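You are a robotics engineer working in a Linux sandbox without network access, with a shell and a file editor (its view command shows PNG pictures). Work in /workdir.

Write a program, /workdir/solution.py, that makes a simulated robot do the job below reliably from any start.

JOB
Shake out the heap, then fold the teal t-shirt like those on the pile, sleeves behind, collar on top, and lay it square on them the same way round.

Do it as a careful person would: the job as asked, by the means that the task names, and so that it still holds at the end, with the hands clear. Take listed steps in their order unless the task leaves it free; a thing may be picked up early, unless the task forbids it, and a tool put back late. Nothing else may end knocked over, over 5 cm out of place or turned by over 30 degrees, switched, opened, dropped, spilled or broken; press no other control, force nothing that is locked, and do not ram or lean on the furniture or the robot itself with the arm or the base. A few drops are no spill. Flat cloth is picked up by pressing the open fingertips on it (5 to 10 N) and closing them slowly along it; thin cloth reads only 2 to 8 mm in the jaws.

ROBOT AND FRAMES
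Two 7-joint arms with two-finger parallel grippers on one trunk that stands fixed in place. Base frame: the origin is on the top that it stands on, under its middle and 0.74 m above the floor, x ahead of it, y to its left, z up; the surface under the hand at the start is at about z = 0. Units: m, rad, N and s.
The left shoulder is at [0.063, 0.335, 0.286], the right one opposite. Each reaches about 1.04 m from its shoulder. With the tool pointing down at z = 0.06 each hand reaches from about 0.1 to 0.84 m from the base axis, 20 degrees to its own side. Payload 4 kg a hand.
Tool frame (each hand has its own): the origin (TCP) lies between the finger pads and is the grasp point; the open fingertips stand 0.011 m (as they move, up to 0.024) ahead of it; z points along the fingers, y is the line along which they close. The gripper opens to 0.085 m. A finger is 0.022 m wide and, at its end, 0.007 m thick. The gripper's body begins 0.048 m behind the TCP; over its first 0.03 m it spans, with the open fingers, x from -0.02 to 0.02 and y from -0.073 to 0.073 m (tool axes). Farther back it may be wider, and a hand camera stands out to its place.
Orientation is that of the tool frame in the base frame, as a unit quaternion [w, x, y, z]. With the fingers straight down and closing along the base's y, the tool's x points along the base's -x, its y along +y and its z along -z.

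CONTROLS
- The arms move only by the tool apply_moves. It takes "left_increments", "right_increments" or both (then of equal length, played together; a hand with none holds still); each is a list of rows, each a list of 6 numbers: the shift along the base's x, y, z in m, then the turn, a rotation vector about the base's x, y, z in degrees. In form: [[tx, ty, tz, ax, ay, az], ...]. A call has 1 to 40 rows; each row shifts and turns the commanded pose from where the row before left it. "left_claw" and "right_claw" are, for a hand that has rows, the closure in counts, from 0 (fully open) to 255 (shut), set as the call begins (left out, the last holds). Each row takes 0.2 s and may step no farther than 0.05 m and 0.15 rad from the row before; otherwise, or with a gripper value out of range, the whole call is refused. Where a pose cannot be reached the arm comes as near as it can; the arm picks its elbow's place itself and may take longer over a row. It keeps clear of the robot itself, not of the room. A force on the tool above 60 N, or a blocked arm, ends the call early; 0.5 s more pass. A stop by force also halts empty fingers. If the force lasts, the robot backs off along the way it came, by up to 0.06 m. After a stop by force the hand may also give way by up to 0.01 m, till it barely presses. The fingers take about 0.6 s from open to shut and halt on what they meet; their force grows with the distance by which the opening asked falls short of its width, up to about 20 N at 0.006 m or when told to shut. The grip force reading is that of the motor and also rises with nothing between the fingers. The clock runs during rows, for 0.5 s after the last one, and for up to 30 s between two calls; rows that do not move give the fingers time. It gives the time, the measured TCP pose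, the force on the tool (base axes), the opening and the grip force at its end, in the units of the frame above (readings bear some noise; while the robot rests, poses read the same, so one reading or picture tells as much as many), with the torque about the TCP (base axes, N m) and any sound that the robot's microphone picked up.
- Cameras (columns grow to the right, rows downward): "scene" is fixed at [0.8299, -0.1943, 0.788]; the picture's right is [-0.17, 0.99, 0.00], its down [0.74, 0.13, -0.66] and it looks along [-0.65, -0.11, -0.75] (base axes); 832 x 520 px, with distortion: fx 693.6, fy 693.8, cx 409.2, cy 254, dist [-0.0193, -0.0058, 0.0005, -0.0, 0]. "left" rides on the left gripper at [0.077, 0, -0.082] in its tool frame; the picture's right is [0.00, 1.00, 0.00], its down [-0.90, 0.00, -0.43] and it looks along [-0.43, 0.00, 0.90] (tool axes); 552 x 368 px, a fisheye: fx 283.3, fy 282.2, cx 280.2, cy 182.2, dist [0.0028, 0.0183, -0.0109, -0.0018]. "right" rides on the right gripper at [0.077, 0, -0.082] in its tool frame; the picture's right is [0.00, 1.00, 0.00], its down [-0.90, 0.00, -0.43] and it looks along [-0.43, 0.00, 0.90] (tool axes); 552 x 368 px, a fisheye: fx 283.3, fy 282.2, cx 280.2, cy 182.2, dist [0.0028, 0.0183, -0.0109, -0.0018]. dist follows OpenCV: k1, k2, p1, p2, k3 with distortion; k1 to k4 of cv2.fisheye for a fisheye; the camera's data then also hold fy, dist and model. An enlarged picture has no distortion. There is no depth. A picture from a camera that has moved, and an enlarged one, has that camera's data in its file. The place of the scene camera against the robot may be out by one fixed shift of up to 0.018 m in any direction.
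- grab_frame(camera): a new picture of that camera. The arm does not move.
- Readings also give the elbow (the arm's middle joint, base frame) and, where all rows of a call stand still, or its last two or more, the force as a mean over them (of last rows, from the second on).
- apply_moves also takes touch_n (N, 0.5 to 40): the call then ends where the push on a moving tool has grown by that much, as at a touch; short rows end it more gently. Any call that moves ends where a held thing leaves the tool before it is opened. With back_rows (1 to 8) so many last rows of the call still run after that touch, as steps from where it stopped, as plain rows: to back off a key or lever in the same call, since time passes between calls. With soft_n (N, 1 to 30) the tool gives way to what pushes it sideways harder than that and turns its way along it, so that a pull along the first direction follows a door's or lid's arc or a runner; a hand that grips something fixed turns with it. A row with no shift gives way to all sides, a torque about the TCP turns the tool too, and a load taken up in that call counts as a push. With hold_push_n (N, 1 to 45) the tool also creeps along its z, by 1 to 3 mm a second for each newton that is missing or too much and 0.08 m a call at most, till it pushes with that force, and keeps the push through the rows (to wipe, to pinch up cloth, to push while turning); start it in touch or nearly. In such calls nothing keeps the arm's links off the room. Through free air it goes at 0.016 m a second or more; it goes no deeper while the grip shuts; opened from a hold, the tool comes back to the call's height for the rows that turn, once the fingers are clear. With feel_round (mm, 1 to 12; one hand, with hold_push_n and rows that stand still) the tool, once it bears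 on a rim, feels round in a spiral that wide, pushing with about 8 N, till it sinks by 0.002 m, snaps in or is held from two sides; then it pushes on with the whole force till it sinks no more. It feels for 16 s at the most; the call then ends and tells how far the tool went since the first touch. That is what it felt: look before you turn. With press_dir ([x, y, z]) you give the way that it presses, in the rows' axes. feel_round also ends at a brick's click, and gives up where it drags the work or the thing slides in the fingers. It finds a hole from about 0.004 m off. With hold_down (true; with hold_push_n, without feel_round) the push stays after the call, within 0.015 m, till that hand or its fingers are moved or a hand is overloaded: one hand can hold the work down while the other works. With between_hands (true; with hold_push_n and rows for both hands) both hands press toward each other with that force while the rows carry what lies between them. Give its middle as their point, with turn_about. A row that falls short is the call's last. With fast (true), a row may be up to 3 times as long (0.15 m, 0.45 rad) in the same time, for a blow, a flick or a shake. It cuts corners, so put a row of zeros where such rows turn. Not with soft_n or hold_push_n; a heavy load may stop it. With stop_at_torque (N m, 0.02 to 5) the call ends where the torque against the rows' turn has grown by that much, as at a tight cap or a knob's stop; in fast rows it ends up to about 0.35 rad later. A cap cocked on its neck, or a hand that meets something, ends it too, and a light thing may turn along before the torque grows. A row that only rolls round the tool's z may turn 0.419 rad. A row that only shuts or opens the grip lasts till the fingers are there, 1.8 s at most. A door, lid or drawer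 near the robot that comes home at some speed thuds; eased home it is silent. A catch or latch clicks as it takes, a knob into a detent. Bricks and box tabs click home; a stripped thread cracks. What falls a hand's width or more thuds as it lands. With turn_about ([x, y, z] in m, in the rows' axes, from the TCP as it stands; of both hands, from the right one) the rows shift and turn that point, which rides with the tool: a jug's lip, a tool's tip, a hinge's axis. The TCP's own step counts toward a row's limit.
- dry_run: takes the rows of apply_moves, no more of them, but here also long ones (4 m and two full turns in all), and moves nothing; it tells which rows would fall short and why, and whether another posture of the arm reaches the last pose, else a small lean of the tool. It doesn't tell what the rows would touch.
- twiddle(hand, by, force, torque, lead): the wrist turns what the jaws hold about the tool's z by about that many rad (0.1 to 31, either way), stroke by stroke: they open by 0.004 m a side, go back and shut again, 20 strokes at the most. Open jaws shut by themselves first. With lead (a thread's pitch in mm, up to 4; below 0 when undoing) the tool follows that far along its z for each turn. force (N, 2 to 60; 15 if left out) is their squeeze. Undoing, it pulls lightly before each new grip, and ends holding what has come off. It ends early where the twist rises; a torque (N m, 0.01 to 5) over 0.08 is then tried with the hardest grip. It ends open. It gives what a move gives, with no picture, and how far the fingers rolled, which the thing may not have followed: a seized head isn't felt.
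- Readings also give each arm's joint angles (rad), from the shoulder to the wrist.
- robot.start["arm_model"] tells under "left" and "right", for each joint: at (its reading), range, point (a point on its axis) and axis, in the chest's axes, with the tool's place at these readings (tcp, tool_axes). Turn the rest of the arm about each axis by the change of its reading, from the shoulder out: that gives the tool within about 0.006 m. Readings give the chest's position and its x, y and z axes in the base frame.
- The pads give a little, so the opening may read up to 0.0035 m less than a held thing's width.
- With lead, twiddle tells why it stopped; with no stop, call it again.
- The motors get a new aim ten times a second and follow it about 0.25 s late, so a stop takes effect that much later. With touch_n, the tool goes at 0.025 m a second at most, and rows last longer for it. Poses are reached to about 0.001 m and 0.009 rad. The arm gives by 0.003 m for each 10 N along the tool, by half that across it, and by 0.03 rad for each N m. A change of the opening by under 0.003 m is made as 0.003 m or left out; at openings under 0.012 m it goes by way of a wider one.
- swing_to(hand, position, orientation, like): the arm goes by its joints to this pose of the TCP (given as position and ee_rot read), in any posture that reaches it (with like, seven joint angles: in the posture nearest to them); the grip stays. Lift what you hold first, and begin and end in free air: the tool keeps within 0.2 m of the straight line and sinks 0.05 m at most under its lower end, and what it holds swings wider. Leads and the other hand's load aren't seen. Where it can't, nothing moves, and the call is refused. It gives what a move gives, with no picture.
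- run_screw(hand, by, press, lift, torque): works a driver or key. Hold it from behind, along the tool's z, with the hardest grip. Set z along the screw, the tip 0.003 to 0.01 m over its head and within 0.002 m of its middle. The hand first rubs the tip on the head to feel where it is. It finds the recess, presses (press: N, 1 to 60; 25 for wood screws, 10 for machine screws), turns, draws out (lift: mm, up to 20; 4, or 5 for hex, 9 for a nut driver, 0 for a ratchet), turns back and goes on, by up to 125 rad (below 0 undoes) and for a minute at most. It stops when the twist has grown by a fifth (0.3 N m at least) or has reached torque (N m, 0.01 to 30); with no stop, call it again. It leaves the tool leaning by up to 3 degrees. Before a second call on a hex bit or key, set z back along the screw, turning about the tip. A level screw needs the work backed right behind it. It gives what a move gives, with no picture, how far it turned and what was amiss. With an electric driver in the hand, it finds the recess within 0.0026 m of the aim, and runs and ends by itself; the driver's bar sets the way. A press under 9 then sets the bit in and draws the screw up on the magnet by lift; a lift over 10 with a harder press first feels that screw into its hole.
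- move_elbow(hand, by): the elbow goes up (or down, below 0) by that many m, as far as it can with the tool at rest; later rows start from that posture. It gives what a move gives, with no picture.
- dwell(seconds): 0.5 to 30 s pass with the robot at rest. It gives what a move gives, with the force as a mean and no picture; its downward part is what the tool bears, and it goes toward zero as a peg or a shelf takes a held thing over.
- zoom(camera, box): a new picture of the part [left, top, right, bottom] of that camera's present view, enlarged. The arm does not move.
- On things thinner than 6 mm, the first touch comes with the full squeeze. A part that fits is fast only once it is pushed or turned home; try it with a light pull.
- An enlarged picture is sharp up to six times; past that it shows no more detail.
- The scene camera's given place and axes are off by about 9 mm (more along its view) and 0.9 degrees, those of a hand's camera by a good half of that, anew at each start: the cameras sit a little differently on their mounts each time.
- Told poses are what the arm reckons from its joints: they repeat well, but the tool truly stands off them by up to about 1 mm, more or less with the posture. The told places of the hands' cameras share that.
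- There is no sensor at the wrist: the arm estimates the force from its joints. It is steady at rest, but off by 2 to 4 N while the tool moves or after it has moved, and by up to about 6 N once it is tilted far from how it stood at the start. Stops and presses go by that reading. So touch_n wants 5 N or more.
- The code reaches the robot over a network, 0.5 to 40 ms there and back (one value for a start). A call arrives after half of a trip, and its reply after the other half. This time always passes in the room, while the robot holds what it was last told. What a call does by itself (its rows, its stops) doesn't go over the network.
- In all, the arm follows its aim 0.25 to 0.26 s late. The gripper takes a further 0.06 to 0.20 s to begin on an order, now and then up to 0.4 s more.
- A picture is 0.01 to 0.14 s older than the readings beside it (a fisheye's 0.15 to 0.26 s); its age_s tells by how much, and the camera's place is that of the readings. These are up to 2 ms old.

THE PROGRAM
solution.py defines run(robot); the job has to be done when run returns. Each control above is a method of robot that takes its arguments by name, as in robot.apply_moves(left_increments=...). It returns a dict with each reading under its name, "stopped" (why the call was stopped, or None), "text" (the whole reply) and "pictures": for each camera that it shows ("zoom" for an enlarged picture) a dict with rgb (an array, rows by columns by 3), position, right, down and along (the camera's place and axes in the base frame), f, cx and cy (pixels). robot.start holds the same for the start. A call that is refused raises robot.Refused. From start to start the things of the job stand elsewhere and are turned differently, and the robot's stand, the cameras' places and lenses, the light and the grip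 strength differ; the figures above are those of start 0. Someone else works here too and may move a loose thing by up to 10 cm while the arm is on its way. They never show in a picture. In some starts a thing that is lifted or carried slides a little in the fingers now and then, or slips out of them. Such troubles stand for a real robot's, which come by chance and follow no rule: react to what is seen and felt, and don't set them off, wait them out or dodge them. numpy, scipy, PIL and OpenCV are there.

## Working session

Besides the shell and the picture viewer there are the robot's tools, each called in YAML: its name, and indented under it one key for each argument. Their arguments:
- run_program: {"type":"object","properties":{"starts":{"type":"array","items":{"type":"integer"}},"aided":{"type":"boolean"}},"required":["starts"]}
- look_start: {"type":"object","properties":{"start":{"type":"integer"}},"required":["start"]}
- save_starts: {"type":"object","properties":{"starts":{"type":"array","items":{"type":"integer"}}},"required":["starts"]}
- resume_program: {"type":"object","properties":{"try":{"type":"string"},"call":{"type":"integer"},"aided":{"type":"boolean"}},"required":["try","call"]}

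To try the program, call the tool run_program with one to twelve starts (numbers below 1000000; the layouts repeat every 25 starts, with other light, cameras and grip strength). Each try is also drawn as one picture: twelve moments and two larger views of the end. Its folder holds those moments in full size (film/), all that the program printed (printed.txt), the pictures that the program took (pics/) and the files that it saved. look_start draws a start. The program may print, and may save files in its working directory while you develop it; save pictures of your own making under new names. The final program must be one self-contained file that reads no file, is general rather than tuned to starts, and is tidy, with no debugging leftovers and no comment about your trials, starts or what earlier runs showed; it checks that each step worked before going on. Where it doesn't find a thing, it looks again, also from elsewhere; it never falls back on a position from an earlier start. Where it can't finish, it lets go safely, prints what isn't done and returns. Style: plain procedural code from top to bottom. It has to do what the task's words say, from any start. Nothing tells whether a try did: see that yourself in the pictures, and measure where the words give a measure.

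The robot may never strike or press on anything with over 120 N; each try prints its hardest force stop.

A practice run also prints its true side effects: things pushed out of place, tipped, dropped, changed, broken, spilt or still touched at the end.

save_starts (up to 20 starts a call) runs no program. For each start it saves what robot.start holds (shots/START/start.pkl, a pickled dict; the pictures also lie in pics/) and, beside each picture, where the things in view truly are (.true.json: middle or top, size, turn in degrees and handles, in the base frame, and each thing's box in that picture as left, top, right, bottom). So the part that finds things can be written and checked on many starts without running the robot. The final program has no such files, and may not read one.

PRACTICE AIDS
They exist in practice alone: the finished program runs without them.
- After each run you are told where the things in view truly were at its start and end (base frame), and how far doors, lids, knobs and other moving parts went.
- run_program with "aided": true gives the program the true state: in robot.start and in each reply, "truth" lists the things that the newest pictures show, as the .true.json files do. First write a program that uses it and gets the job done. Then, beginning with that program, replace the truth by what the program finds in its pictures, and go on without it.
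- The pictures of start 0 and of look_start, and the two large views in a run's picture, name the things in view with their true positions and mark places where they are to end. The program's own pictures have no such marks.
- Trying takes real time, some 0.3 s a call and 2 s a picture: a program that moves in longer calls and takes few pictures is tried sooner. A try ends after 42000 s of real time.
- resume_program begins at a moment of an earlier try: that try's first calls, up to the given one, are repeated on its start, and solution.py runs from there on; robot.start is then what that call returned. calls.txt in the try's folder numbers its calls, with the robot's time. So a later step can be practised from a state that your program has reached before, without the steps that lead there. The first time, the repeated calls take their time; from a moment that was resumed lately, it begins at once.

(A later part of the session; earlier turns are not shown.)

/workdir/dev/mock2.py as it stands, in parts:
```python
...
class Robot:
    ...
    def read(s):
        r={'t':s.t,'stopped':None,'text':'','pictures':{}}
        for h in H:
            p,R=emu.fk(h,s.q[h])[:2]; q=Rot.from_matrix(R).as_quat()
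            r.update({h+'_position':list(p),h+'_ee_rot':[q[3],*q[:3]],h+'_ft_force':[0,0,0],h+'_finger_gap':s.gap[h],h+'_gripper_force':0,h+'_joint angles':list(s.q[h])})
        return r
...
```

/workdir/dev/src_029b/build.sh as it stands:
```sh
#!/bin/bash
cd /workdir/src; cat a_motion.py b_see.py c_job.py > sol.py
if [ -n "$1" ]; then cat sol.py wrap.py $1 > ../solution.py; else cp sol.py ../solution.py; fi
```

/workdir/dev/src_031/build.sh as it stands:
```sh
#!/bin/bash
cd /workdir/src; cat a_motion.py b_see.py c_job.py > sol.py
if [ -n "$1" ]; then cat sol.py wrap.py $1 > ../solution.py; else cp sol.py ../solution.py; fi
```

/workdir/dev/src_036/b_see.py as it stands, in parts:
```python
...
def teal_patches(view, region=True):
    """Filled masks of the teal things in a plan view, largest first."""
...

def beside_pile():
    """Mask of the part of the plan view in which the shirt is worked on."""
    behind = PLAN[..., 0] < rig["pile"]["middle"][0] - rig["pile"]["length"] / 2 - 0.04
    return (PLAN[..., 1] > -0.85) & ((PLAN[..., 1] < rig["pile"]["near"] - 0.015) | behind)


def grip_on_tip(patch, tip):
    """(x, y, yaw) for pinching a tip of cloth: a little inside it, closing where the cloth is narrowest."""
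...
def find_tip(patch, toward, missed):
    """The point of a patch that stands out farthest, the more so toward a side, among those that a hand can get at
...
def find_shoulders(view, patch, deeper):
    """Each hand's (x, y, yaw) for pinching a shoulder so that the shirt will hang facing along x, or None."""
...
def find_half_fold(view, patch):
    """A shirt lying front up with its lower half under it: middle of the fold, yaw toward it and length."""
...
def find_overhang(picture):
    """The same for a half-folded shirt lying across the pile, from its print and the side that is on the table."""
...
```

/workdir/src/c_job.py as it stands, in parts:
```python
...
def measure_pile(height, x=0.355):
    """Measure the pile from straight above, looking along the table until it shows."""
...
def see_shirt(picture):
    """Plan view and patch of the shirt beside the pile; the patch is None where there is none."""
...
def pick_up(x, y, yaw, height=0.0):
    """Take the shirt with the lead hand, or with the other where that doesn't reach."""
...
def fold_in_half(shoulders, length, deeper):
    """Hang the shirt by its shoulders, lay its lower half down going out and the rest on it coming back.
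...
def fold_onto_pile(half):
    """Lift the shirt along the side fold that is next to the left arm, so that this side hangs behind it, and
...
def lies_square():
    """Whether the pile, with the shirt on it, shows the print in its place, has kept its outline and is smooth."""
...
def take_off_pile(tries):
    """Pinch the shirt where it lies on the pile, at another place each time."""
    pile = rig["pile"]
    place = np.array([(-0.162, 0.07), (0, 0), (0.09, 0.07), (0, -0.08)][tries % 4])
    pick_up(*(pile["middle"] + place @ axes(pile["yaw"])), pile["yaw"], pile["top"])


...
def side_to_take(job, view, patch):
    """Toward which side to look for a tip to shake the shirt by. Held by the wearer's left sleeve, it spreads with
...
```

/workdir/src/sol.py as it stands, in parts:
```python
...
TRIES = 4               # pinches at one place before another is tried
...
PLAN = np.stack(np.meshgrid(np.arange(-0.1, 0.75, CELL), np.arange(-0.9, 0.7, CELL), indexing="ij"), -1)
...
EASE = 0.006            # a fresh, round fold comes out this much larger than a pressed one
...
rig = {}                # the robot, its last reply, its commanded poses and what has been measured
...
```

```bash
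cd /workdir; cat src/c_job.py
```

```text
# ---------------------------------------------------------------- looking about

def look_down(y, height=0.46, x=0.355):
    """A picture from the right hand, high over the table, with the left arm out of the way."""
    move({"left": [parked("left") if y > -0.25 else at(0.38, 0.1, 0.3, -45)],
          "right": [at(x, y, height, 0, lean=130 * abs(0.45 - x), firm=3)]}, 0.5, dict.fromkeys(HANDS, OPEN))
    return take_picture("right")


def look_beside(x, y):
    """The same from over a place beside the pile, or from as near to it as the hand can get."""
    x, y = np.clip((x, y), *rig["over"])
    return look_down(y, x=x)


def measure_pile(height, x=0.355):
    """Measure the pile from straight above, looking along the table until it shows."""
    last = [rig["pile"]["middle"][1]] if "pile" in rig else []
    for y in last + rig["scan"]:
        pile = find_pile(look_down(y, 0.42, x), height)
        if pile and abs(pile["middle"][1] - y) > 0.05:
            pile = find_pile(look_down(min(pile["middle"][1], max(rig["scan"])), 0.42, x), height) or pile
        if pile:
            rig["pile"] = pile
            return
    raise RuntimeError("no pile of folded shirts is in sight")


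def face_the_work():
    """Bring both arms to the side of the trunk where the work lies, and set the work frame."""
    if not rig["behind"]:
        swing_to_point("left", parked("left"))
        swing_to_point("right", at(0.4, -0.2, 0.4, 0))
        return
    set_work_frame(180)
    for hand in HANDS[::-1]:
        now = np.array(rig["reply"][hand + "_joint angles"])
        for joints in OVER_THE_TOP[np.abs(OVER_THE_TOP - now)[:, :4].sum(1).argmin():]:
            swing_to_joints(hand, np.r_[joints[:6], joints[6] * np.sign(now[6])])
    measure_pile(0.04, 0.48)
    pile = rig["pile"]
    set_work_frame(180 + pile["yaw"], TRUNK_PLACE)
    pile["middle"] = axes(pile["yaw"]) @ pile["middle"] + TRUNK_PLACE


def survey():
    """Find the pile and its height, true up the right camera, and find the table's edge."""
    face_the_work()
    for _ in range(3):
        measure_pile(0.04)
        pictures = [take_picture("right")]
        for yaw, lean, back, z in ((-30, 0, -0.03, 0.16), (60, 45, 0.16, 0.2), (150, 15, 0.0, 0.38)):
            move({"right": [at(*(rig["pile"]["print"].mean(0) - back * axes(yaw)[0]), z, yaw, lean, 3)]})
            pictures.append(take_picture("right"))
        pictures.append(look_beside(0.355, -0.32))
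        height = true_up_camera(pictures, 0.04)
        pile = height and find_pile(pictures[0], height)
        if pile:
            rig["pile"] = pile
            rig["edge"] = find_table_edge(pictures[-1])
            return
    raise RuntimeError("the views of the pile don't agree")


def see_shirt(picture):
    """Plan view and patch of the shirt beside the pile; the patch is None where there is none."""
    pile = find_pile(picture, rig["pile"]["top"])
    if pile and pile["width"] < rig["pile"]["width"] + 0.05:
        shift = (pile["print"] - rig["pile"]["print"]).mean(0)
        if 0.015 < np.linalg.norm(shift) < 0.15:
            rig["pile"].update(middle=rig["pile"]["middle"] + shift, near=rig["pile"]["near"] + shift[1],
                               print=pile["print"])
    view = plan_view(picture, 0.004)
    patches = teal_patches(view, beside_pile())
    return view, patches[0] if patches else None


def look_at_heap():
    """A picture from right over the heap, where its height doesn't shift its outline."""
    for place in ((0.355, -0.32), *rig["over"]):
        picture = look_beside(*place)
        patch = see_shirt(picture)[1]
        if patch is not None:
            over = np.clip(0.85 * PLAN[patch > 0].mean(0) + 0.15 * where("right")[:2], *rig["over"])
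            return look_beside(*over) if np.linalg.norm(over - where("right")[:2]) > 0.043 else picture
    return picture


# ---------------------------------------------------------------- shaking out

def pick_up(x, y, yaw, height=0.0):
    """Take the shirt with the lead hand, or with the other where that doesn't reach."""
    beyond = y < -0.27 if rig["behind"] else y < -0.36
    hand = OTHER[rig["lead"]] if beyond else rig["lead"]
    from_mast, from_foot = (np.subtract((x, y), p[:2]) for p in (to_work([-0.1, 0, 0]), rig["shoulder"][hand]))
    if np.linalg.norm(from_mast) < 0.17:
        yaw = bearing(from_mast)
    elif np.linalg.norm(from_foot) < 0.26:
        yaw = bearing(from_foot) + np.clip(near_angle(yaw - bearing(from_foot), 0, 180), -30, 30)
    else:
        yaw = near_angle(yaw, outward(hand, (x, y)), 180)
    move({hand: [at(x, y, 0.25, yaw)], OTHER[hand]: [parked(OTHER[hand])]}, 0.5)
    pinch({hand: (x, y, yaw)}, 0.075, height + 0.002)


def lay_down(hand):
    """Lay the shirt that a hand holds along the table; gives where its loose end and its held end lie."""
    start, end = np.array(rig["laying"][hand]) + [rig["edge"], 0]
    x, y, z, yaw = where(hand)[:4]
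    out, turned = start + [0.05, 0], outward(hand, start)
    move({hand: [at(x, y, max(z, 0.25), yaw), at(*out, max(z, 0.4), turned, 20), at(*out, 0.8, turned, 50)],
          OTHER[hand]: [parked(OTHER[hand])]}, 0.3)
    wait(1)
    follow(plan({hand: [at(*start, 0.95 * np.linalg.norm(end - start), turned)]}), 0.3)
    untwist([hand], 0)
    move({hand: [at(*end, 0.02, outward(hand, end))]}, 0.3)
    let_go([hand])
    return start, end


def shake():
    """Lift the shirt clear of the table with the lead hand, and shake it till it hangs out."""
    hand, top = rig["lead"], rig["shake"]
    x, y, z, yaw = where(hand)[:4]
    halfway = max((x + top[0]) / 2, top[0] - 0.1), max((y + top[1]) / 2, top[1] - 0.03)
    move({hand: [at(x, max(y, halfway[1] - 0.05), max(z, 0.2), yaw), at(*halfway, max(z, 0.55), outward(hand, halfway)),
                 at(*top, 0.88, outward(hand, top), 70)], OTHER[hand]: [parked(OTHER[hand])]}, 0.35)
    jerk = np.array([0, 0, 0.1, 0, 0, 0])
    play({hand: [-jerk, 0 * jerk, jerk, 0 * jerk] * 3}, fast=True)


def take_lowest_corner():
    """Trail the hanging shirt on the table and pinch its end with the other hand; gives the free span.
    While no end shows, it is trailed again, lower and straight away from the watching hand."""
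    hand, other, near = rig["lead"], OTHER[rig["lead"]], rig["pile"]["near"]
    landing, top = np.array(rig["landing"][:2]), rig["landing"][2]
    hold, leans = ((0.29, near - 0.08), (30, 10)) if rig["behind"] else ((0.38, min(near - 0.03, -0.06)), (40, 40))
    watching = at(0.62, -0.3, 0.28, -30, lean=-20) if rig["behind"] else at(0.38, hold[1] - 0.47, 0.28, -90, lean=-20)
    way, drag = unit(watching[:2] - hold), bearing(landing - hold)

    def holding(place, z, lean):
        toward, across = lean * axes(rig["spin"])[0]
        return at(*place, z, outward(hand, place) + rig["spin"], toward, tilt=across)

    for z, least in ((top - 0.2, 0.11), (0.53, 0.13), (0.42, 0.15), (0.28, 0.11)):
        move({hand: [holding(landing, min(z + 0.27, top), 75)], other: [parked(other)]}, 0.3)
        untwist([hand], 0.5)
        wait(1)
        move({hand: [holding(landing + 0.2 * unit(hold - landing), z + 0.02, leans[0]), holding(hold, z, leans[1])],
              other: [parked(other), watching]}, 0.24, {other: OPEN})
        landing = hold + np.linalg.norm(landing - hold) * way
        view = plan_view(take_picture(other), 0.008)
        patches = teal_patches(view, beside_pile() & (PLAN[..., 0] < rig["edge"] - 0.01))
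        if not patches:
            continue
        rim = np.vstack([outline(patch) for patch in patches])
        tip = rim[np.argmax(rim @ way)]
        if (tip - hold) @ way > least:
            x, y, yaw = grip_on_tip(sum(patches), tip)
            yaw = drag + np.clip(near_angle(yaw - drag, 0, 180), 0 if rig["behind"] else -40, 40)
            pinch({other: (x, y, yaw)}, 0.065 if z > 0.5 else 0.045, 0.001)     # a narrow pinch takes less of a bundle
            return min(z + (tip - hold) @ way - 0.08, 0.72)
    raise RuntimeError("no end of the shirt trails on the table")


def spread_ahead(span):
    """Ways that lower the stretched shirt beyond the table's edge and draw it in flat."""
    edge = rig["edge"]
    left = min(rig["pile"]["near"] - 0.04, -0.1, span / 2 - 0.42)
    right = max(left - span, -0.82)
    path = [(edge - 0.07, 0.55), (edge + 0.11, 0.5), (edge + 0.11, 0.23), (edge - 0.07, 0.08)]
    ends = {"left": (0.14, left), "right": (0.05 + max(right + 0.72, 0), max(right, -0.735))}
    ways = {}
    for hand, y in (("left", left), ("right", right)):
        now, end = where(hand), ends[hand]
        ways[hand] = [at(0.43, (now[1] + y) / 2, max(now[2], 0.3), -80)] + [at(x, y, z, -85) for x, z in path]
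        ways[hand] += [at(end[0] + 0.03, y, 0.06, -85), at(*end, 0.02, -85)]
    return ways


def spread_behind(span):
    """Ways that lay the shoulders of the stretched shirt down from above, between the mast and the pile,
    and lead its hem round the foot of the left arm."""
    y = rig["pile"]["near"] - 0.085
    right = [(0.42, 0.6), (0.49, 0.56), (0.52, 0.52), (0.44, 0.41), (0.31, 0.24), (0.17, 0.12)] + [(0.04, 0.02)] * 2
    left = [at(*((x, y) + span * axes(-71)[0]), z, -10) for x, z in right[1:4]]
    round_foot = [(42, 0.47, 10), (88, 0.44, 30), (118, 0.33, 45), (140, 0.08, 50)]
    left += [at(*(rig["shoulder"]["left"][:2] + 0.2 * axes(angle)[0]), z, yaw) for angle, z, yaw in round_foot]
    return {"right": [at(x, y if x > 0.1 else max(y, -0.06), z, 100 - 100 * z, 30 * x) for x, z in right],
            "left": [at(0.58, -0.3, 0.3, -10)] + left}


def shake_out():
    """Shake the shirt that the lead hand holds, and spread it on the table by two opposite corners. Where it hangs
    too short to be held by a corner, it is left in the other hand instead. Gives whether it was spread."""
    lead, other = rig["lead"], OTHER[rig["lead"]]
    shake()
    span = take_lowest_corner()
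    if span < 0.56 or not holds(lead):
        a, b = where(lead), where(other)
        move({lead: [at(*a[:2], 0.1, a[3])], other: [at(*(a[:2] + 0.3 * unit(b[:2] - a[:2])), 0.15, b[3])]}, 0.25)
        let_go([lead])
        return False
    ways = spread_behind(span) if rig["behind"] else spread_ahead(span)
    move({hand: way[:3] for hand, way in ways.items()}, 0.3)
    move({hand: way[3:] for hand, way in ways.items()}, 0.245)
    let_go(HANDS, 0.05)
    return True


# ---------------------------------------------------------------- folding

def fold_in_half(shoulders, length, deeper):
    """Hang the shirt by its shoulders, lay its lower half down going out and the rest on it coming back.
    Where the table has no room for it, it is laid partly across the pile."""
    pile, behind = rig["pile"], rig["behind"]
    span = np.clip(np.linalg.norm(np.subtract(shoulders["left"], shoulders["right"])[:2]), 0.38, 0.42)
    side = {hand: SIDE[hand] * SIDE[rig["lead"]] for hand in HANDS}
    if behind:
        middle, fold, aside = pile["near"] + 0.06, pile["middle"][0] + pile["length"] / 2, 0
        floor, flip = {"left": 0, "right": pile["top"]}, {"left": -1, "right": 1}
        hem, pull = {"left": (0.028, 0.03), "right": (0.02, pile["top"])}, {"left": 0.008, "right": 0}
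    else:
        middle, fold, aside = np.clip(pile["near"] - 0.33, -0.47, -0.39), rig["edge"] - 0.028, 0.013
        floor, flip, hem, pull = (dict.fromkeys(HANDS, same) for same in (0, 1, (0.02, 0), 0.004))
    upper, lower = length - 0.052 - deeper, SHIRT_LENGTH - length
    y = {hand: middle + side[hand] * span / 2 for hand in HANDS}

    def hanging(hand, x, off, z):
        tilt = np.interp(x, (0.2, 0.57), (55, -15)) if behind and hand == "left" else -25
        return at(x, y[hand] + off, z, -90 * flip[hand], flip[hand] * side[hand] * SLOPE, 3, tilt * flip[hand])

    def over_hem(hand, *path):
        return [hanging(hand, x + hem[hand][0], off, z + hem[hand][1]) for x, off, z in path]

    def lying(*path):
        return {hand: [at(fold - upper - pull[hand] + x, y[hand], floor[hand] + z,
                          -90 * flip[hand] - side[hand] * (SLOPE + 20), firm=3, tilt=-22 * (flip[hand] > 0))
                       for x, z in path] for hand in HANDS}

    spots = {hand: (*spot[:2], spot[2] + 90 - 90 * flip[hand]) for hand, spot in shoulders.items()}
    pinch(spots, 0.031 + deeper)
    raised = (0.42, -0.06, 0.64) if behind else (0.3, aside, 0.6)
    move({hand: [at(x, y0 + 0.08 * behind, 0.2, yaw)] + over_hem(hand, raised, (fold - lower - 0.04, aside, 0.63))
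          for hand, (x, y0, yaw) in spots.items()}, 0.3)
    wait(1.5)
    move({hand: over_hem(hand, (fold - lower + 0.12, 0.7 * aside, 0.53))
          + [hanging(hand, fold + 0.03, 0, floor[hand] + upper + 0.03)] for hand in HANDS}, 0.2)
    move(lying((0.06, 0.06), (-0.006, 0.012)), 0.2)
    set_jaws(dict.fromkeys(HANDS, 0.035))
    move(lying((-0.015, 0.018), (-0.041, 0.02)), 0.08)
    let_go(HANDS, 0.035)


def fold_onto_pile(half):
    """Lift the shirt along the side fold that is next to the left arm, so that this side hangs behind it, and
    lay it on the pile: the other sleeve and side first, then the front over them."""
    pile, sign = rig["pile"], SIDE[rig["lead"]]
    side = (pile["width"] + EASE) / 2
    ridge = SIDE_GAP / 2
    front = 2 * side - ridge
    hem = SHIRT_LENGTH - half["length"] - 0.2 * sign * half["skew"]
    from_fold = {"left": -0.025, "right": max(0.008 - hem, 0.052 - half["length"])}
    spots = {hand: (*(half["fold"] + np.array([from_fold[hand], sign * side]) @ axes(half["yaw"])), half["yaw"])
             for hand in HANDS}
    pinch(spots, SIDE_GAP, 0.002)
    middle = pile["middle"] - ((0.002, 0.006) if rig["behind"] else (0, -0.003)) @ axes(pile["yaw"])
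    fold = (pile["length"] + half["length"]) / 4

    # While the shirt hangs, it is held a little back from the fold, and a twist holds its collar out. Behind the
    # trunk, where the left hand has to lean far over, a flare and a stretch keep the folded edge from curling in.
    twist, flare = {"left": 0, "right": 10 * sign}, {"left": 28 * rig["behind"], "right": 0}
    back = {"left": 0.008, "right": 0.013} if rig["behind"] else dict.fromkeys(HANDS, 0.003)

    def over_pile(hand, across, z, firm):
        hangs = z > 0.1
        place = middle + np.array([fold + from_fold[hand] - back[hand] * hangs, sign * across]) @ axes(pile["yaw"])
        return at(*place, pile["top"] + z, pile["yaw"] + twist[hand] * hangs, flare[hand] * hangs, firm)

    def both(*path):
        return {hand: [over_pile(hand, *point) for point in path] for hand in HANDS}

    ways = both((0.185 - side, front + 0.23, 1))
    move({hand: [at(x, y - sign * 0.05, 0.2, yaw + twist[hand]), at(x, y, 0.52, yaw + twist[hand])] + ways[hand]
          for hand, (x, y, yaw) in spots.items()}, 0.24)
    wait(1.5)
    move(both((0.08 - side, front + 0.12, 1), (-0.052 - side, front + 0.046, 1)), 0.18)
    move(both((-0.042 - side, front + 0.02, 1), (side - ridge - 0.052, 0.06, 3),
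              (side - ridge + 0.003, 0.014, 30)), 0.18)
    set_jaws(dict.fromkeys(HANDS, 0.03))
    move(both((side + 0.01, 0.03, 3)), 0.1)
    let_go(HANDS, 0.03)


def lies_square():
    """Whether the pile, with the shirt on it, shows the print in its place, has kept its outline and is smooth."""
    pile = rig["pile"]
    view = plan_view(look_down(pile["middle"][1], 0.42), pile["top"] + 0.015)
    patches = teal_patches(view)
    mark = find_print(view, patches[0]) if patches else None
    if mark is None or np.abs(mark - pile["print"]).max() > 0.025:
        return False
    extent = np.abs((outline(patches[0]) - pile["middle"]) @ axes(pile["yaw"]).T).max(0)
    overhang = extent - np.array([pile["length"], pile["width"]]) / 2
    return all(overhang < (0.031, 0.026)) and creasing(view, patches[0], mark.mean(0)) < 0.05


def take_off_pile(tries):
    """Pinch the shirt where it lies on the pile, at another place each time."""
    pile = rig["pile"]
    place = np.array([(-0.162, 0.07), (0, 0), (0.09, 0.07), (0, -0.08)][tries % 4])
    pick_up(*(pile["middle"] + place @ axes(pile["yaw"])), pile["yaw"], pile["top"])


# ---------------------------------------------------------------- the job

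def side_to_take(job, view, patch):
    """Toward which side to look for a tip to shake the shirt by. Held by the wearer's left sleeve, it spreads with
    the shoulders ready for both hands; where that sleeve isn't known, any corner leads to it in the end."""
    if job["state"] == "heap":
        return job["side"]
    if job["state"] == "halved":
        return 0, -0.3 if find_print(view, patch) is None else 0.3
    sleeves = along_shoulders(view, patch, SLEEVE)
    if sleeves:
        return 3 * (sleeves[0][:2] - PLAN[patch > 0].mean(0))
    like_a_rope = patch.sum() * CELL ** 2 < 0.1
    held_corner, lowest_corner = (-0.3, 0.3), (0.5, 0)
    return held_corner if like_a_rope and job["spreads"] % 3 else lowest_corner


def next_step(job):
    """See how things stand and do the step that follows from it; gives True when the job is done."""
    lead, other = rig["lead"], OTHER[rig["lead"]]
    if holds(lead):
        job["state"] = "heap"
        if holds(other):
            let_go([other])
        if job["failures"] > 1:
            job["side"] = 0.4 * np.subtract(*lay_down(lead))
        elif shake_out():
            job.update(state="spread", spreads=job["spreads"] + 1)
        return False
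    if holds(other):
        job["state"] = "heap"
        pick_up(*lay_down(other)[1], -90)
        return False

    picture = look_at_heap() if job["state"] == "heap" else look_beside(0.43, -0.39)
    view, patch = see_shirt(picture)
    if patch is None:
        job["state"] = "heap"
        if not job["carried"]:
            raise RuntimeError("the shirt is not in sight")
        take_off_pile(job["failures"])
        return False

    length = rig["pile"]["length"] + EASE
    if job["state"] == "halved" and job["failures"] < TRIES:
        half = find_overhang(picture) if rig["behind"] else find_half_fold(view, patch)
        if half and abs(half["length"] - length) < 0.02 and abs(half["skew"]) < 0.1:
            if not rig["behind"]:
                measure_pile(rig["pile"]["top"])
            job["carried"] = True
            fold_onto_pile(half)
            job["state"] = "heap"
            return lies_square()
    if job["state"] == "spread" and job["failures"] < TRIES:
        deeper = 0.006 * job["failures"]
        shoulders = find_shoulders(view, patch, deeper)
        if shoulders:
            fold_in_half(shoulders, length, deeper)
            job["state"] = "halved"
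            return False

    tip = find_tip(patch, side_to_take(job, view, patch), job["missed"])
    if tip is None:
        raise RuntimeError("no part of the shirt lies within reach")
    job["missed"].append(tip)
    pick_up(*grip_on_tip(patch, tip))
    job["missed"].clear()
    return False


def stand_clear():
    """Put down on the table whatever is still held, and take both hands up and away."""
    troubles = RuntimeError, rig["robot"].Refused
    for hand in HANDS:
        with suppress(*troubles):
            if holds(hand):
                let_go([OTHER[hand]])
                lay_down(hand)
    with suppress(*troubles):
        let_go(HANDS, OPEN)
    with suppress(*troubles):
        move({hand: [parked(hand)] for hand in HANDS})


def run(robot):
    arm = robot.start["arm_model"]["left"]
    chain = np.vstack([np.array(arm["point"])[1::2], arm["tcp"]])
    behind = work_is_behind(robot.start["pictures"]["scene"])
    rig.clear()
    rig.update(BEHIND if behind else AHEAD, behind=behind, robot=robot, reply=robot.start, aim={}, shoulder={},
               mount=dict.fromkeys(HANDS, np.zeros(6)), links=np.linalg.norm(np.diff(chain, axis=0), axis=1))
    set_work_frame(0)
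    job = {"state": "heap", "side": (-0.03, 0.015), "missed": [], "carried": False,
           "spreads": 0, "failures": 0, "knocks": 0}
    done = False
    for _ in range(STEPS):
        try:
            if "edge" not in rig:
                survey()
            done, job["failures"] = next_step(job), 0
        except (RuntimeError, robot.Refused) as trouble:
            print("A step failed:", trouble)
            job["failures"] += 1
            job["knocks"] += "force" in str(trouble)
        if done or job["failures"] >= 2 * TRIES or job["knocks"] > ("edge" in rig):
            break
    if "edge" in rig:
        stand_clear()
    print("The shirt lies folded on the pile." if done else "Not done: " + UNDONE[job["state"]])
```

```bash
cd /workdir; cat src/wrap.py src/x7.py src/x8.py; diff dev/sol_035.py solution.py
```

```text
# ======================= dev wrapper =======================
import os, time, pickle, inspect
np.set_printoptions(precision=3, suppress=True, linewidth=220, legacy="1.25")
_run = run
D = dict(n=0, calls=0, t0=time.time(), limit=1e9)
class Stop(Exception): pass
def log(*a):
    with open("log.txt", "a") as f: _print(*a, file=f)
_print = print
def print(*a):
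    log("PRINT", *a); D["prints"] = D.get("prints", 0) + 1
    if D["prints"] <= 3: _print(*a)
def short(v):
    if isinstance(v, dict): return {k: short(x) for k, x in v.items()} if "rgb" not in v else "pic"
    if isinstance(v, np.ndarray): return np.round(v, 4).tolist() if v.size < 20 else "arr"
    if isinstance(v, (list, tuple)): return [short(x) for x in v]
    if isinstance(v, (float, np.floating)): return round(float(v), 4)
    return v
class Proxy:
    def __init__(s, r):
        s.r = r; s.Refused = r.Refused; s.start = r.start
        if "arm_model" not in s.start:
            z = pickle.load(open("/workdir/shots/0/start.pkl", "rb")); s.start = {**z, **s.start}
    def __getattr__(s, name):
        def f(**k):
            try: r = getattr(s.r, name)(**k)
            except s.Refused as e:
                log("   !! refused", name, e); raise
            D["calls"] += 1
            with open("trace.pkl", "ab") as o: pickle.dump((name, k, {x: r[x] for x in r if x not in ("pictures", "truth")}), o)
            who = [x.function for x in inspect.stack(0)[1:] if x.function not in ("play", "follow", "move", "f", "g", "take_picture", "look_beside")][:2]
            if name == "grab_frame":
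                D["n"] += 1; cam = k["camera"]; tag = f"p{D['n']:03d}_{cam}_{D.pop('tag', None) or who[-1]}"
                p = r["pictures"][cam]; p = dict(p, hand=cam, mount=rig["mount"].get(cam), position=to_work(p["position"]), **{n: np.array(p[n]) @ rig["work"] for n in ("right", "down", "along")})
                p["rig"] = {n: v for n, v in rig.items() if n not in ("robot", "reply")}
                T = [dict(t, **{n: np.round(to_work(np.c_[t[n], np.zeros(len(t[n]))] if np.shape(t[n])[-1] == 2 else t[n]), 3).tolist() for n in ("own_corners", "neck", "centre", "corners") if n in t}, **({"yaw": (t["yaw"] - bearing(rig["work"][:, 0])) % 180} if t.get("yaw") is not None else {})) for t in r.get("truth") or []]
                pickle.dump((p, T), open(tag + ".pkl", "wb"))
                log("  ", tag, "call", D["calls"])
            else:
                log(f"[{time.time()-D['t0']:.0f}s t={r['t']:.1f} c{D['calls']}] {'' if name == 'apply_moves' else name} {'<'.join(who)}", *[f"| {h[0]} {to_work(r[h+'_position'])} F{np.round(r[h+'_ft_force']).astype(int)} g{r[h+'_finger_gap']*1000:.1f}/{r[h+'_gripper_force']:.0f} q{np.round(r[h+'_joint angles'],1)}" for h in HANDS])
                if r["stopped"]: log("   !! stopped", r["stopped"])
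                for key in r:
                    if "reach" in key or "sound" in key or "slid" in key: log("   !!", key, r[key])
                if r["t"] > D["limit"]: raise Stop()
            return r
        return f
def traced(name):
    fn = globals()[name]
    def g(*a, **k):
        r = fn(*a, **k); log("  ->", name, short(r)); return r
    globals()[name] = g
def snap(tag, *cams):
    for c in cams: D["tag"] = tag; rig["robot"].grab_frame(camera=c)
def run(robot):
    D["start"] = int(os.getcwd().split("start")[-1].split("_")[0])
    for n in ("find_pile", "true_up_camera", "find_table_edge", "find_tip", "grip_on_tip", "find_shoulders", "find_half_fold", "find_overhang", "take_lowest_corner", "lies_square"):
        if n in globals(): traced(n)
    try:
        experiment(Proxy(robot))
    except Stop:
        print("dev time limit")
    log("mount", rig["mount"]["right"])
def experiment(robot):
    D["limit"] = 330
    _run(robot)
def experiment(robot):
    global move, find_shoulders, find_half_fold, find_overhang, lies_square, shake, fold_onto_pile, along_shoulders
    D["limit"] = 760
    kinds = {1702: "rope", 1703: "heap0", 1706: "half", 1718: "final", 1727: "slipL", 1728: "slipR", 1731: "heap1", 1743: "drop",
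             1700: "final", 1701: "half", 1704: "heap1", 1705: "slipR"}
    kind = kinds[D["start"]]; log("KIND", kind); S = {"hit": False, "n": {}}
    _move, _sh, _hf, _oh, _sq, _shake, _fp, _as = move, find_shoulders, find_half_fold, find_overhang, lies_square, shake, fold_onto_pile, along_shoulders
    def hit(k):
        if kind.startswith(k) and not S["hit"]:
            S["hit"] = True; log("INJECT", kind); return True
    def shake():
        _shake()
        if hit("heap"):
            n = int(kind[-1]); hand = rig["lead"]; x, y = rig["shake"]
            if rig["behind"]: x, y = 0.4, -0.16
            _move({hand: [at(x, y - 0.05 * n, [0.45, 0.25, 0.6][n], outward(hand, (x, y)) + [0, 60, -60][n], 20)]}, 0.4)
            set_jaws({hand: OPEN}); wait(0.5)
            raise RuntimeError("injected drop")
    def move(*a, **k):
        _move(*a, **k)
        who = inspect.stack(0)[1].function; n = S["n"][who] = S["n"].get(who, 0) + 1
        if who == "fold_in_half" and n == 1 and hit("slipL"): set_jaws({"left": 0.04}); raise RuntimeError("injected slip")
        if who == "fold_onto_pile" and n == 1 and hit("slipR"): set_jaws({"right": 0.04}); raise RuntimeError("injected slip")
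        if who == "fold_onto_pile" and n == 2 and hit("drop"): set_jaws(dict.fromkeys(HANDS, 0.04)); raise RuntimeError("injected slip")
    def along_shoulders(*a):
        if kind == "rope" and S["n"].get("shake_out", 0) <= 4:
            S["hit"] = True; log("INJECT rope", _as(*a) is not None); return None
        return _as(*a)
    def find_half_fold(*a): return None if hit("half") else _hf(*a)
    def find_overhang(*a): return None if hit("half") else _oh(*a)
    def lies_square(): return _sq() and not hit("final")
    def fold_onto_pile(half):
        if S["hit"]: log("RECOVERED"); raise Stop()
        _fp(half)
    _run(robot)
54,55c54,55
<     "laying": {"left": [(0.33, -0.4), (0.38, -0.15)],       # from where to where each hand lays it down
<                "right": [(0.45, -0.6), (0.4, -0.17)]},
---
>     "laying": {"left": [(-0.24, -0.4), (-0.2, -0.15)],      # where each hand lays it down, x from the table's edge
>                "right": [(-0.16, -0.6), (-0.19, -0.17)]},
67c67
<     "laying": {"left": [(0.5, -0.37), (0.44, -0.1)], "right": [(0.45, -0.13), (0.18, -0.1)]},
---
>     "laying": {"left": [(-0.15, -0.37), (-0.15, -0.1)], "right": [(-0.19, -0.13), (-0.44, -0.1)]},
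778,783c778,783
<     picture = look_beside(0.355, -0.32)
<     patch = see_shirt(picture)[1]
<     if patch is not None:
<         over = np.clip(0.85 * PLAN[patch > 0].mean(0) + 0.15 * where("right")[:2], *rig["over"])
<         if np.linalg.norm(over - where("right")[:2]) > 0.043:
<             return look_beside(*over)
---
>     for place in ((0.355, -0.32), *rig["over"]):
>         picture = look_beside(*place)
>         patch = see_shirt(picture)[1]
>         if patch is not None:
>             over = np.clip(0.85 * PLAN[patch > 0].mean(0) + 0.15 * where("right")[:2], *rig["over"])
>             return look_beside(*over) if np.linalg.norm(over - where("right")[:2]) > 0.043 else picture
805,806c805,806
<     """Lay the shirt that a hand holds along the table with the held end last; gives where that lies."""
<     start, end = np.array(rig["laying"][hand])
---
>     """Lay the shirt that a hand holds along the table; gives where its loose end and its held end lie."""
>     start, end = np.array(rig["laying"][hand]) + [rig["edge"], 0]
809,811c809,813
<     move({hand: [at(x, y, max(z, 0.25), yaw), at(*out, max(z, 0.4), turned, 20), at(*out, 0.8, turned, 50),
<                  at(*start, 0.95 * np.linalg.norm(end - start), turned)], OTHER[hand]: [parked(OTHER[hand])]}, 0.3)
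<     untwist([hand], 0.35)
---
>     move({hand: [at(x, y, max(z, 0.25), yaw), at(*out, max(z, 0.4), turned, 20), at(*out, 0.8, turned, 50)],
>           OTHER[hand]: [parked(OTHER[hand])]}, 0.3)
>     wait(1)
>     follow(plan({hand: [at(*start, 0.95 * np.linalg.norm(end - start), turned)]}), 0.3)
>     untwist([hand], 0)
814c816
<     return end
---
>     return start, end
829c831,832
<     """Trail the hanging shirt on the table and pinch its end with the other hand; gives the free span."""
---
>     """Trail the hanging shirt on the table and pinch its end with the other hand; gives the free span.
>     While no end shows, it is trailed again, lower and straight away from the watching hand."""
840,842d842
<     move({hand: [holding(landing, top, 75)]}, 0.3)
<     untwist([hand], 0.5)
<     wait(1)
844c844,847
<         move({hand: [holding(landing - 0.2 * axes(drag)[0], z + 0.02, leans[0]), holding(hold, z, leans[1])],
---
>         move({hand: [holding(landing, min(z + 0.27, top), 75)], other: [parked(other)]}, 0.3)
>         untwist([hand], 0.5)
>         wait(1)
>         move({hand: [holding(landing + 0.2 * unit(hold - landing), z + 0.02, leans[0]), holding(hold, z, leans[1])],
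845a849
>         landing = hold + np.linalg.norm(landing - hold) * way
919c923
<         floor, flip, hem, pull = (dict.fromkeys(HANDS, same) for same in (0, 1, (0.016, 0), 0))
---
>         floor, flip, hem, pull = (dict.fromkeys(HANDS, same) for same in (0, 1, (0.02, 0), 0.004))
964,965c968,969
<     # While the shirt hangs, a twist holds its collar out. Behind the trunk, where the left hand has to lean far
<     # over, a flare and a slight stretch keep the folded edge from curling in.
---
>     # While the shirt hangs, it is held a little back from the fold, and a twist holds its collar out. Behind the
>     # trunk, where the left hand has to lean far over, a flare and a stretch keep the folded edge from curling in.
967c971
<     back = {"left": 0.005 * rig["behind"], "right": 0.01 * rig["behind"]}
---
>     back = {"left": 0.008, "right": 0.013} if rig["behind"] else dict.fromkeys(HANDS, 0.003)
1005c1009
<     place = np.array([(-0.145, 0.08), (0, 0), (0.09, 0.07), (0, -0.08)][tries % 4])
---
>     place = np.array([(-0.162, 0.07), (0, 0), (0.09, 0.07), (0, -0.08)][tries % 4])
1015c1019
<         return -0.03, 0.015
---
>         return job["side"]
1034c1038
<             lay_down(lead)
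---
>             job["side"] = 0.4 * np.subtract(*lay_down(lead))
1040c1044
<         pick_up(*lay_down(other), -90)
---
>         pick_up(*lay_down(other)[1], -90)
1046,1047c1050,1053
<         job["searches"] += 1
<         take_off_pile(job["searches"] - 1)
---
>         job["state"] = "heap"
>         if not job["carried"]:
>             raise RuntimeError("the shirt is not in sight")
>         take_off_pile(job["failures"])
1055a1062
>             job["carried"] = True
1098c1105,1106
<     job = {"state": "heap", "spreads": 0, "searches": 0, "missed": [], "failures": 0, "knocks": 0}
---
>     job = {"state": "heap", "side": (-0.03, 0.015), "missed": [], "carried": False,
>            "spreads": 0, "failures": 0, "knocks": 0}
```

```bash
cd /workdir/src; python - <<'E'
import re
b=open('b_see.py').read()
b=b.replace('''def beside_pile():
''','''def beside_pile(margin):
''').replace('''rig["pile"]["near"] - 0.015) | behind)''','''rig["pile"]["near"] - margin) | behind)''')
open('b_see.py','w').write(b)
c=open('c_job.py').read()
c=c.replace('''teal_patches(view, beside_pile())''','''teal_patches(view, beside_pile(0.015))''').replace('''beside_pile() & (PLAN''','''beside_pile(0.03) & (PLAN''')
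old=c[c.index('''    view, patch = see_shirt(picture)
    if patch is None:'''):c.index('def stand_clear')]
new='''    view, patch = see_shirt(picture)
    tip = None if patch is None else find_tip(patch, side_to_take(job, view, patch), job["missed"])
    if tip is None:
        job["state"] = "heap"
        if not job["carried"]:
            raise RuntimeError("no part of the shirt is in sight and within reach")
        take_off_pile(job["failures"])
        return False

    length = rig["pile"]["length"] + EASE
    if job["state"] == "halved" and job["failures"] < TRIES:
        half = find_overhang(picture) if rig["behind"] else find_half_fold(view, patch)
        if half and abs(half["length"] - length) < 0.02 and abs(half["skew"]) < 0.1:
            if not rig["behind"]:
                measure_pile(rig["pile"]["top"])
            job["carried"] = True
            fold_onto_pile(half)
            job["state"] = "heap"
            return lies_square()
    if job["state"] == "spread" and job["failures"] < TRIES:
        deeper = 0.006 * job["failures"]
        shoulders = find_shoulders(view, patch, deeper)
        if shoulders:
            fold_in_half(shoulders, length, deeper)
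            job["state"] = "halved"
            return False

    job["missed"].append(tip)
    pick_up(*grip_on_tip(patch, tip))
    job["missed"].clear()
    return False


'''
c=c.replace(old,new)
open('c_job.py','w').write(c)
E
./build.sh; cd ..; python dev/names.py; ls runs | tail -5; ls runs/*037* | head -30
```

```text
unused: []
037_start1718
037_start1727
037_start1728
037_start1731
037_start1743
runs/037_start1700:
calls.txt
film
film.png
log.txt
p001_right_measure_pile.pkl
p002_right_run.pkl
p003_right_run.pkl
p004_right_run.pkl
p005_right_run.pkl
p006_right_survey.pkl
p007_right_look_at_heap.pkl
p008_right_shake_out.pkl
p009_right_next_step.pkl
p010_right_next_step.pkl
p011_right_measure_pile.pkl
p012_right_lies_square.pkl
p013_right_look_at_heap.pkl
p014_right_look_at_heap.pkl
p015_right_look_at_heap.pkl
p016_right_shake_out.pkl
p017_right_shake_out.pkl
p018_right_next_step.pkl
p019_right_shake_out.pkl
p020_right_next_step.pkl
p021_right_next_step.pkl
p022_right_measure_pile.pkl
pics
printed.txt
solution.py
```

```bash
cd /workdir/src; python - <<'E'
c=open('c_job.py').read()
c=c.replace('''    tip = None if patch is None else find_tip(patch, side_to_take(job, view, patch), job["missed"])
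    if tip is None:
        job["state"] = "heap"
        if not job["carried"]:
            raise RuntimeError("no part of the shirt is in sight and within reach")
        take_off_pile(job["failures"])
        return False

''','''    if patch is None:
        job["state"] = "heap"
''')
c=c.replace('''    job["missed"].append(tip)
    pick_up(*grip_on_tip(patch, tip))
    job["missed"].clear()
    return False
''','''    tip = None if patch is None else find_tip(patch, side_to_take(job, view, patch), job["missed"])
    if tip is not None:
        job["missed"].append(tip)
        pick_up(*grip_on_tip(patch, tip))
    elif job["carried"]:
        take_off_pile(job["failures"])
    else:
        raise RuntimeError("no part of the shirt is in sight and within reach")
    job["missed"].clear()
    return False
''')
c=c.replace('''job.update(state="spread", spreads=job["spreads"] + 1)''','''job.update(state="spread", spreads=job["spreads"] + 1, carried=False)''')
open('c_job.py','w').write(c)
E
./build.sh; cd ..; python dev/names.py; sed -n '/^def next_step/,/^def stand_clear/p' solution.py; cat dev/story.py | head -40
```

```text
unused: []
def next_step(job):
    """See how things stand and do the step that follows from it; gives True when the job is done."""
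    lead, other = rig["lead"], OTHER[rig["lead"]]
    if holds(lead):
        job["state"] = "heap"
        if holds(other):
            let_go([other])
        if job["failures"] > 1:
            job["side"] = 0.4 * np.subtract(*lay_down(lead))
        elif shake_out():
            job.update(state="spread", spreads=job["spreads"] + 1, carried=False)
        return False
    if holds(other):
        job["state"] = "heap"
        pick_up(*lay_down(other)[1], -90)
        return False

    picture = look_at_heap() if job["state"] == "heap" else look_beside(0.43, -0.39)
    view, patch = see_shirt(picture)
    if patch is None:
        job["state"] = "heap"
    length = rig["pile"]["length"] + EASE
    if job["state"] == "halved" and job["failures"] < TRIES:
        half = find_overhang(picture) if rig["behind"] else find_half_fold(view, patch)
        if half and abs(half["length"] - length) < 0.02 and abs(half["skew"]) < 0.1:
            if not rig["behind"]:
                measure_pile(rig["pile"]["top"])
            job["carried"] = True
            fold_onto_pile(half)
            job["state"] = "heap"
            return lies_square()
    if job["state"] == "spread" and job["failures"] < TRIES:
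        deeper = 0.006 * job["failures"]
        shoulders = find_shoulders(view, patch, deeper)
        if shoulders:
            fold_in_half(shoulders, length, deeper)
            job["state"] = "halved"
            return False

    tip = None if patch is None else find_tip(patch, side_to_take(job, view, patch), job["missed"])
    if tip is not None:
        job["missed"].append(tip)
        pick_up(*grip_on_tip(patch, tip))
    elif job["carried"]:
        take_off_pile(job["failures"])
    else:
        raise RuntimeError("no part of the shirt is in sight and within reach")
    job["missed"].clear()
    return False


def stand_clear():
import sys,glob,re
for d in sorted(sum([glob.glob('/workdir/runs/'+a+'*') for a in sys.argv[1:]],[])):
    out=[]; t=0; last=''
    for l in open(d+'/log.txt'):
        m=re.search(r't=([\d.]+)',l)
        if m: t=float(m.group(1)); last=l
        if l.startswith(('KIND','INJECT','RECOV')): out.append(l.strip())
        elif l.startswith('PRINT'): out.append('[%d ! %s]'%(t,l.split('failed:')[-1].strip()[:52]))
        elif 'take_lowest_corner ' in l and '->' in l: out.append('span%.2f'%float(l.split()[-1]))
        elif '-> find_shoulders' in l: out.append('%d:sh%s'%(t,'-' if 'None' in l else '+'))
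        elif '-> find_tip' in l: out.append('tip'+l.split('find_tip')[1].strip().replace(' ',''))
        elif '-> find_half' in l or '-> find_overh' in l: out.append('half'+(re.search(r"'length': ([\d.]+)",l).group(1)+'/'+re.search(r"'skew': ([-\d.]+)",l).group(1) if 'length' in l else '-'))
        elif 'let_go<lay_down' in l: out.append('laid')
        elif '-> lies_square' in l: out.append('sq'+l.split()[-1])
    print(d[-13:],' '.join(out),'\n')
```

```bash
cd /workdir; (timeout 250 python dev/mock2.py 0 0.1 2 q 2>&1 | tail -5; timeout 250 python dev/mock2.py 2 0.155 0 q 2>&1 | tail -5); python dev/story.py 037 2>&1 | cut -c1-420 | head -60
```

```text
0 0.1 2.0 t 126

2 0.155 0.0 t 151
 44 t= 88.8 shake_out    r17 gap 0.18 wall 0.12 lamp 0.25 mast 0.117 0.046 lim j3 -0.34 j6 0.07 [0.75 -0.75 0.54] 11 [0.7 -0.1 -3.4 1.  0.1 1.9 0. ] [0.51 -0.07 0.54] 26 [-0.5 -0.6 -2.1 0.4 -1.  1.9 0.8] <<<<
 45 t= 93.7 shake_out    r22 gap 0.34 wall 0.12 lamp 0.46 mast 0.054 0.067 lim j3 -0.34 j4 0.08 [0.23 -0.55 0.1 ] 8 [0.4 0.9 -1.5 2.4 0.9 1.  0.5] [0.04 -0.06 0.04] 12 [0.6 -0.6 -2.3 2.4 -0.8 0.6 1.8] <<<<
037_start1700 KIND final tip[0.224,-0.222] span0.67 111:sh+ half0.3729/-0.0632 sqTrue INJECT final span0.66 301:sh- tip[0.444,-0.126] span0.68 373:sh+ half0.35/0.0157 RECOVERED [412 ! PRINT dev time limit] 

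037_start1701 KIND half tip[0.23,-0.222] span0.67 111:sh+ INJECT half tip[0.504,-0.16] span0.54 laid span0.72 311:sh- tip[0.1,-0.73] laid span0.60 432:sh- tip[0.37,-0.62] laid span0.69 535:sh- tip[0.558,-0.658] laid span0.71 640:sh+ half0.3519/0.0027 RECOVERED [679 ! PRINT dev time limit] 

037_start1702 KIND rope tip[0.232,-0.222] span0.72 INJECT rope True 136:sh- INJECT rope True tip[0.532,-0.51] laid span0.72 INJECT rope False 249:sh- INJECT rope False tip[0.51,-0.49] laid span0.64 366:sh+ half- tip[0.338,-0.214] span0.65 487:sh- tip[0.554,-0.548] laid span0.68 594:sh- tip[0.472,-0.198] span0.72 669:sh+ half- tip[0.31,-0.204] [761 ! PRINT dev time limit] 

037_start1703 KIND heap0 tip[0.236,-0.222] INJECT heap0 [103 ! injected drop] tip[0.26,-0.158] span0.39 laid span0.63 285:sh- tip[0.492,-0.426] laid span0.66 392:sh+ half- tip[0.356,-0.19] span0.61 502:sh- tip[0.526,-0.39] laid span0.72 624:sh+ half0.3399/0 RECOVERED [666 ! PRINT dev time limit] 

037_start1704 KIND heap1 tip[0.226,-0.22] INJECT heap1 [75 ! injected drop] tip[0.31,-0.144] span0.61 161:sh- tip[0.558,-0.642] laid span0.72 263:sh- tip[0.1,-0.73] laid span0.60 379:sh- tip[0.448,-0.438] laid span0.71 485:sh- tip[0.512,-0.696] laid span0.72 584:sh+ half0.3596/0.0282 RECOVERED [624 ! PRINT dev time limit] 

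037_start1705 KIND slipR tip[0.23,-0.222] span0.69 109:sh+ half0.3517/0.0159 INJECT slipR [175 ! injected slip] span0.50 laid span0.71 314:sh- tip[0.404,-0.73] laid span0.72 407:sh+ half0.3576/-0.0071 RECOVERED [444 ! PRINT dev time limit] 

037_start1706 KIND half tip[0.234,-0.224] span0.72 141:sh+ INJECT half tip[0.332,-0.244] span0.65 263:sh+ half- tip[0.41,-0.172] span0.57 394:sh- tip[0.502,-0.512] laid span0.71 500:sh- tip[0.486,-0.226] span0.65 575:sh- tip[0.042,-0.062] span0.72 655:sh+ half- tip[0.41,-0.186] [761 ! PRINT dev time limit] 

037_start1718 KIND final tip[0.236,-0.222] span0.72 136:sh+ half0.3472/0 sqTrue INJECT final span0.67 315:sh- tip[-0.004,-0.038] span0.67 397:sh- tip[0.376,-0.51] laid span0.68 508:sh- tip[0.47,-0.186] span0.72 588:sh+ half- tip[0.32,-0.228] span0.68 712:sh+ half- tip[0.368,-0.21] [760 ! PRINT dev time limit] 

037_start1727 KIND slipL tip[0.232,-0.222] span0.72 136:sh+ INJECT slipL [150 ! injected slip] span0.69 208:sh- tip[0.456,-0.396] laid span0.72 316:sh+ half- tip[0.414,-0.206] span0.65 433:sh+ half0.3634/0 RECOVERED [475 ! PRINT dev time limit] 

037_start1728 KIND slipR tip[0.234,-0.222] span0.72 132:sh+ half0.3603/0 INJECT slipR [198 ! injected slip] laid span0.46 laid span0.72 387:sh+ half0.3588/0 RECOVERED [428 ! PRINT dev time limit] 

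037_start1731 KIND heap1 tip[0.23,-0.222] INJECT heap1 [101 ! injected drop] tip[0.326,-0.05] span0.54 laid span0.70 276:sh+ half- tip[0.306,-0.214] span0.68 397:sh+ half- tip[0.284,-0.21] span0.71 507:sh+ [528 ! the fingers got no hold] 531:sh+ half0.356/0 RECOVERED [570 ! PRINT dev time limit] 

037_start1743 KIND drop tip[0.238,-0.224] span0.72 132:sh+ half0.3509/0 INJECT drop [200 ! injected slip] [274 ! the fingers got no hold] [325 ! the fingers got no hold] laid tip[0.55,-0.144] [407 ! the fingers got no hold] [452 ! the fingers got no hold] laid tip[0.47,-0.138] [532 ! the fingers got no hold] [587 ! the fingers got no hold] laid tip[0.44,-0.082] [658 ! the fingers got no hold] [704 ! the fingers got n
```

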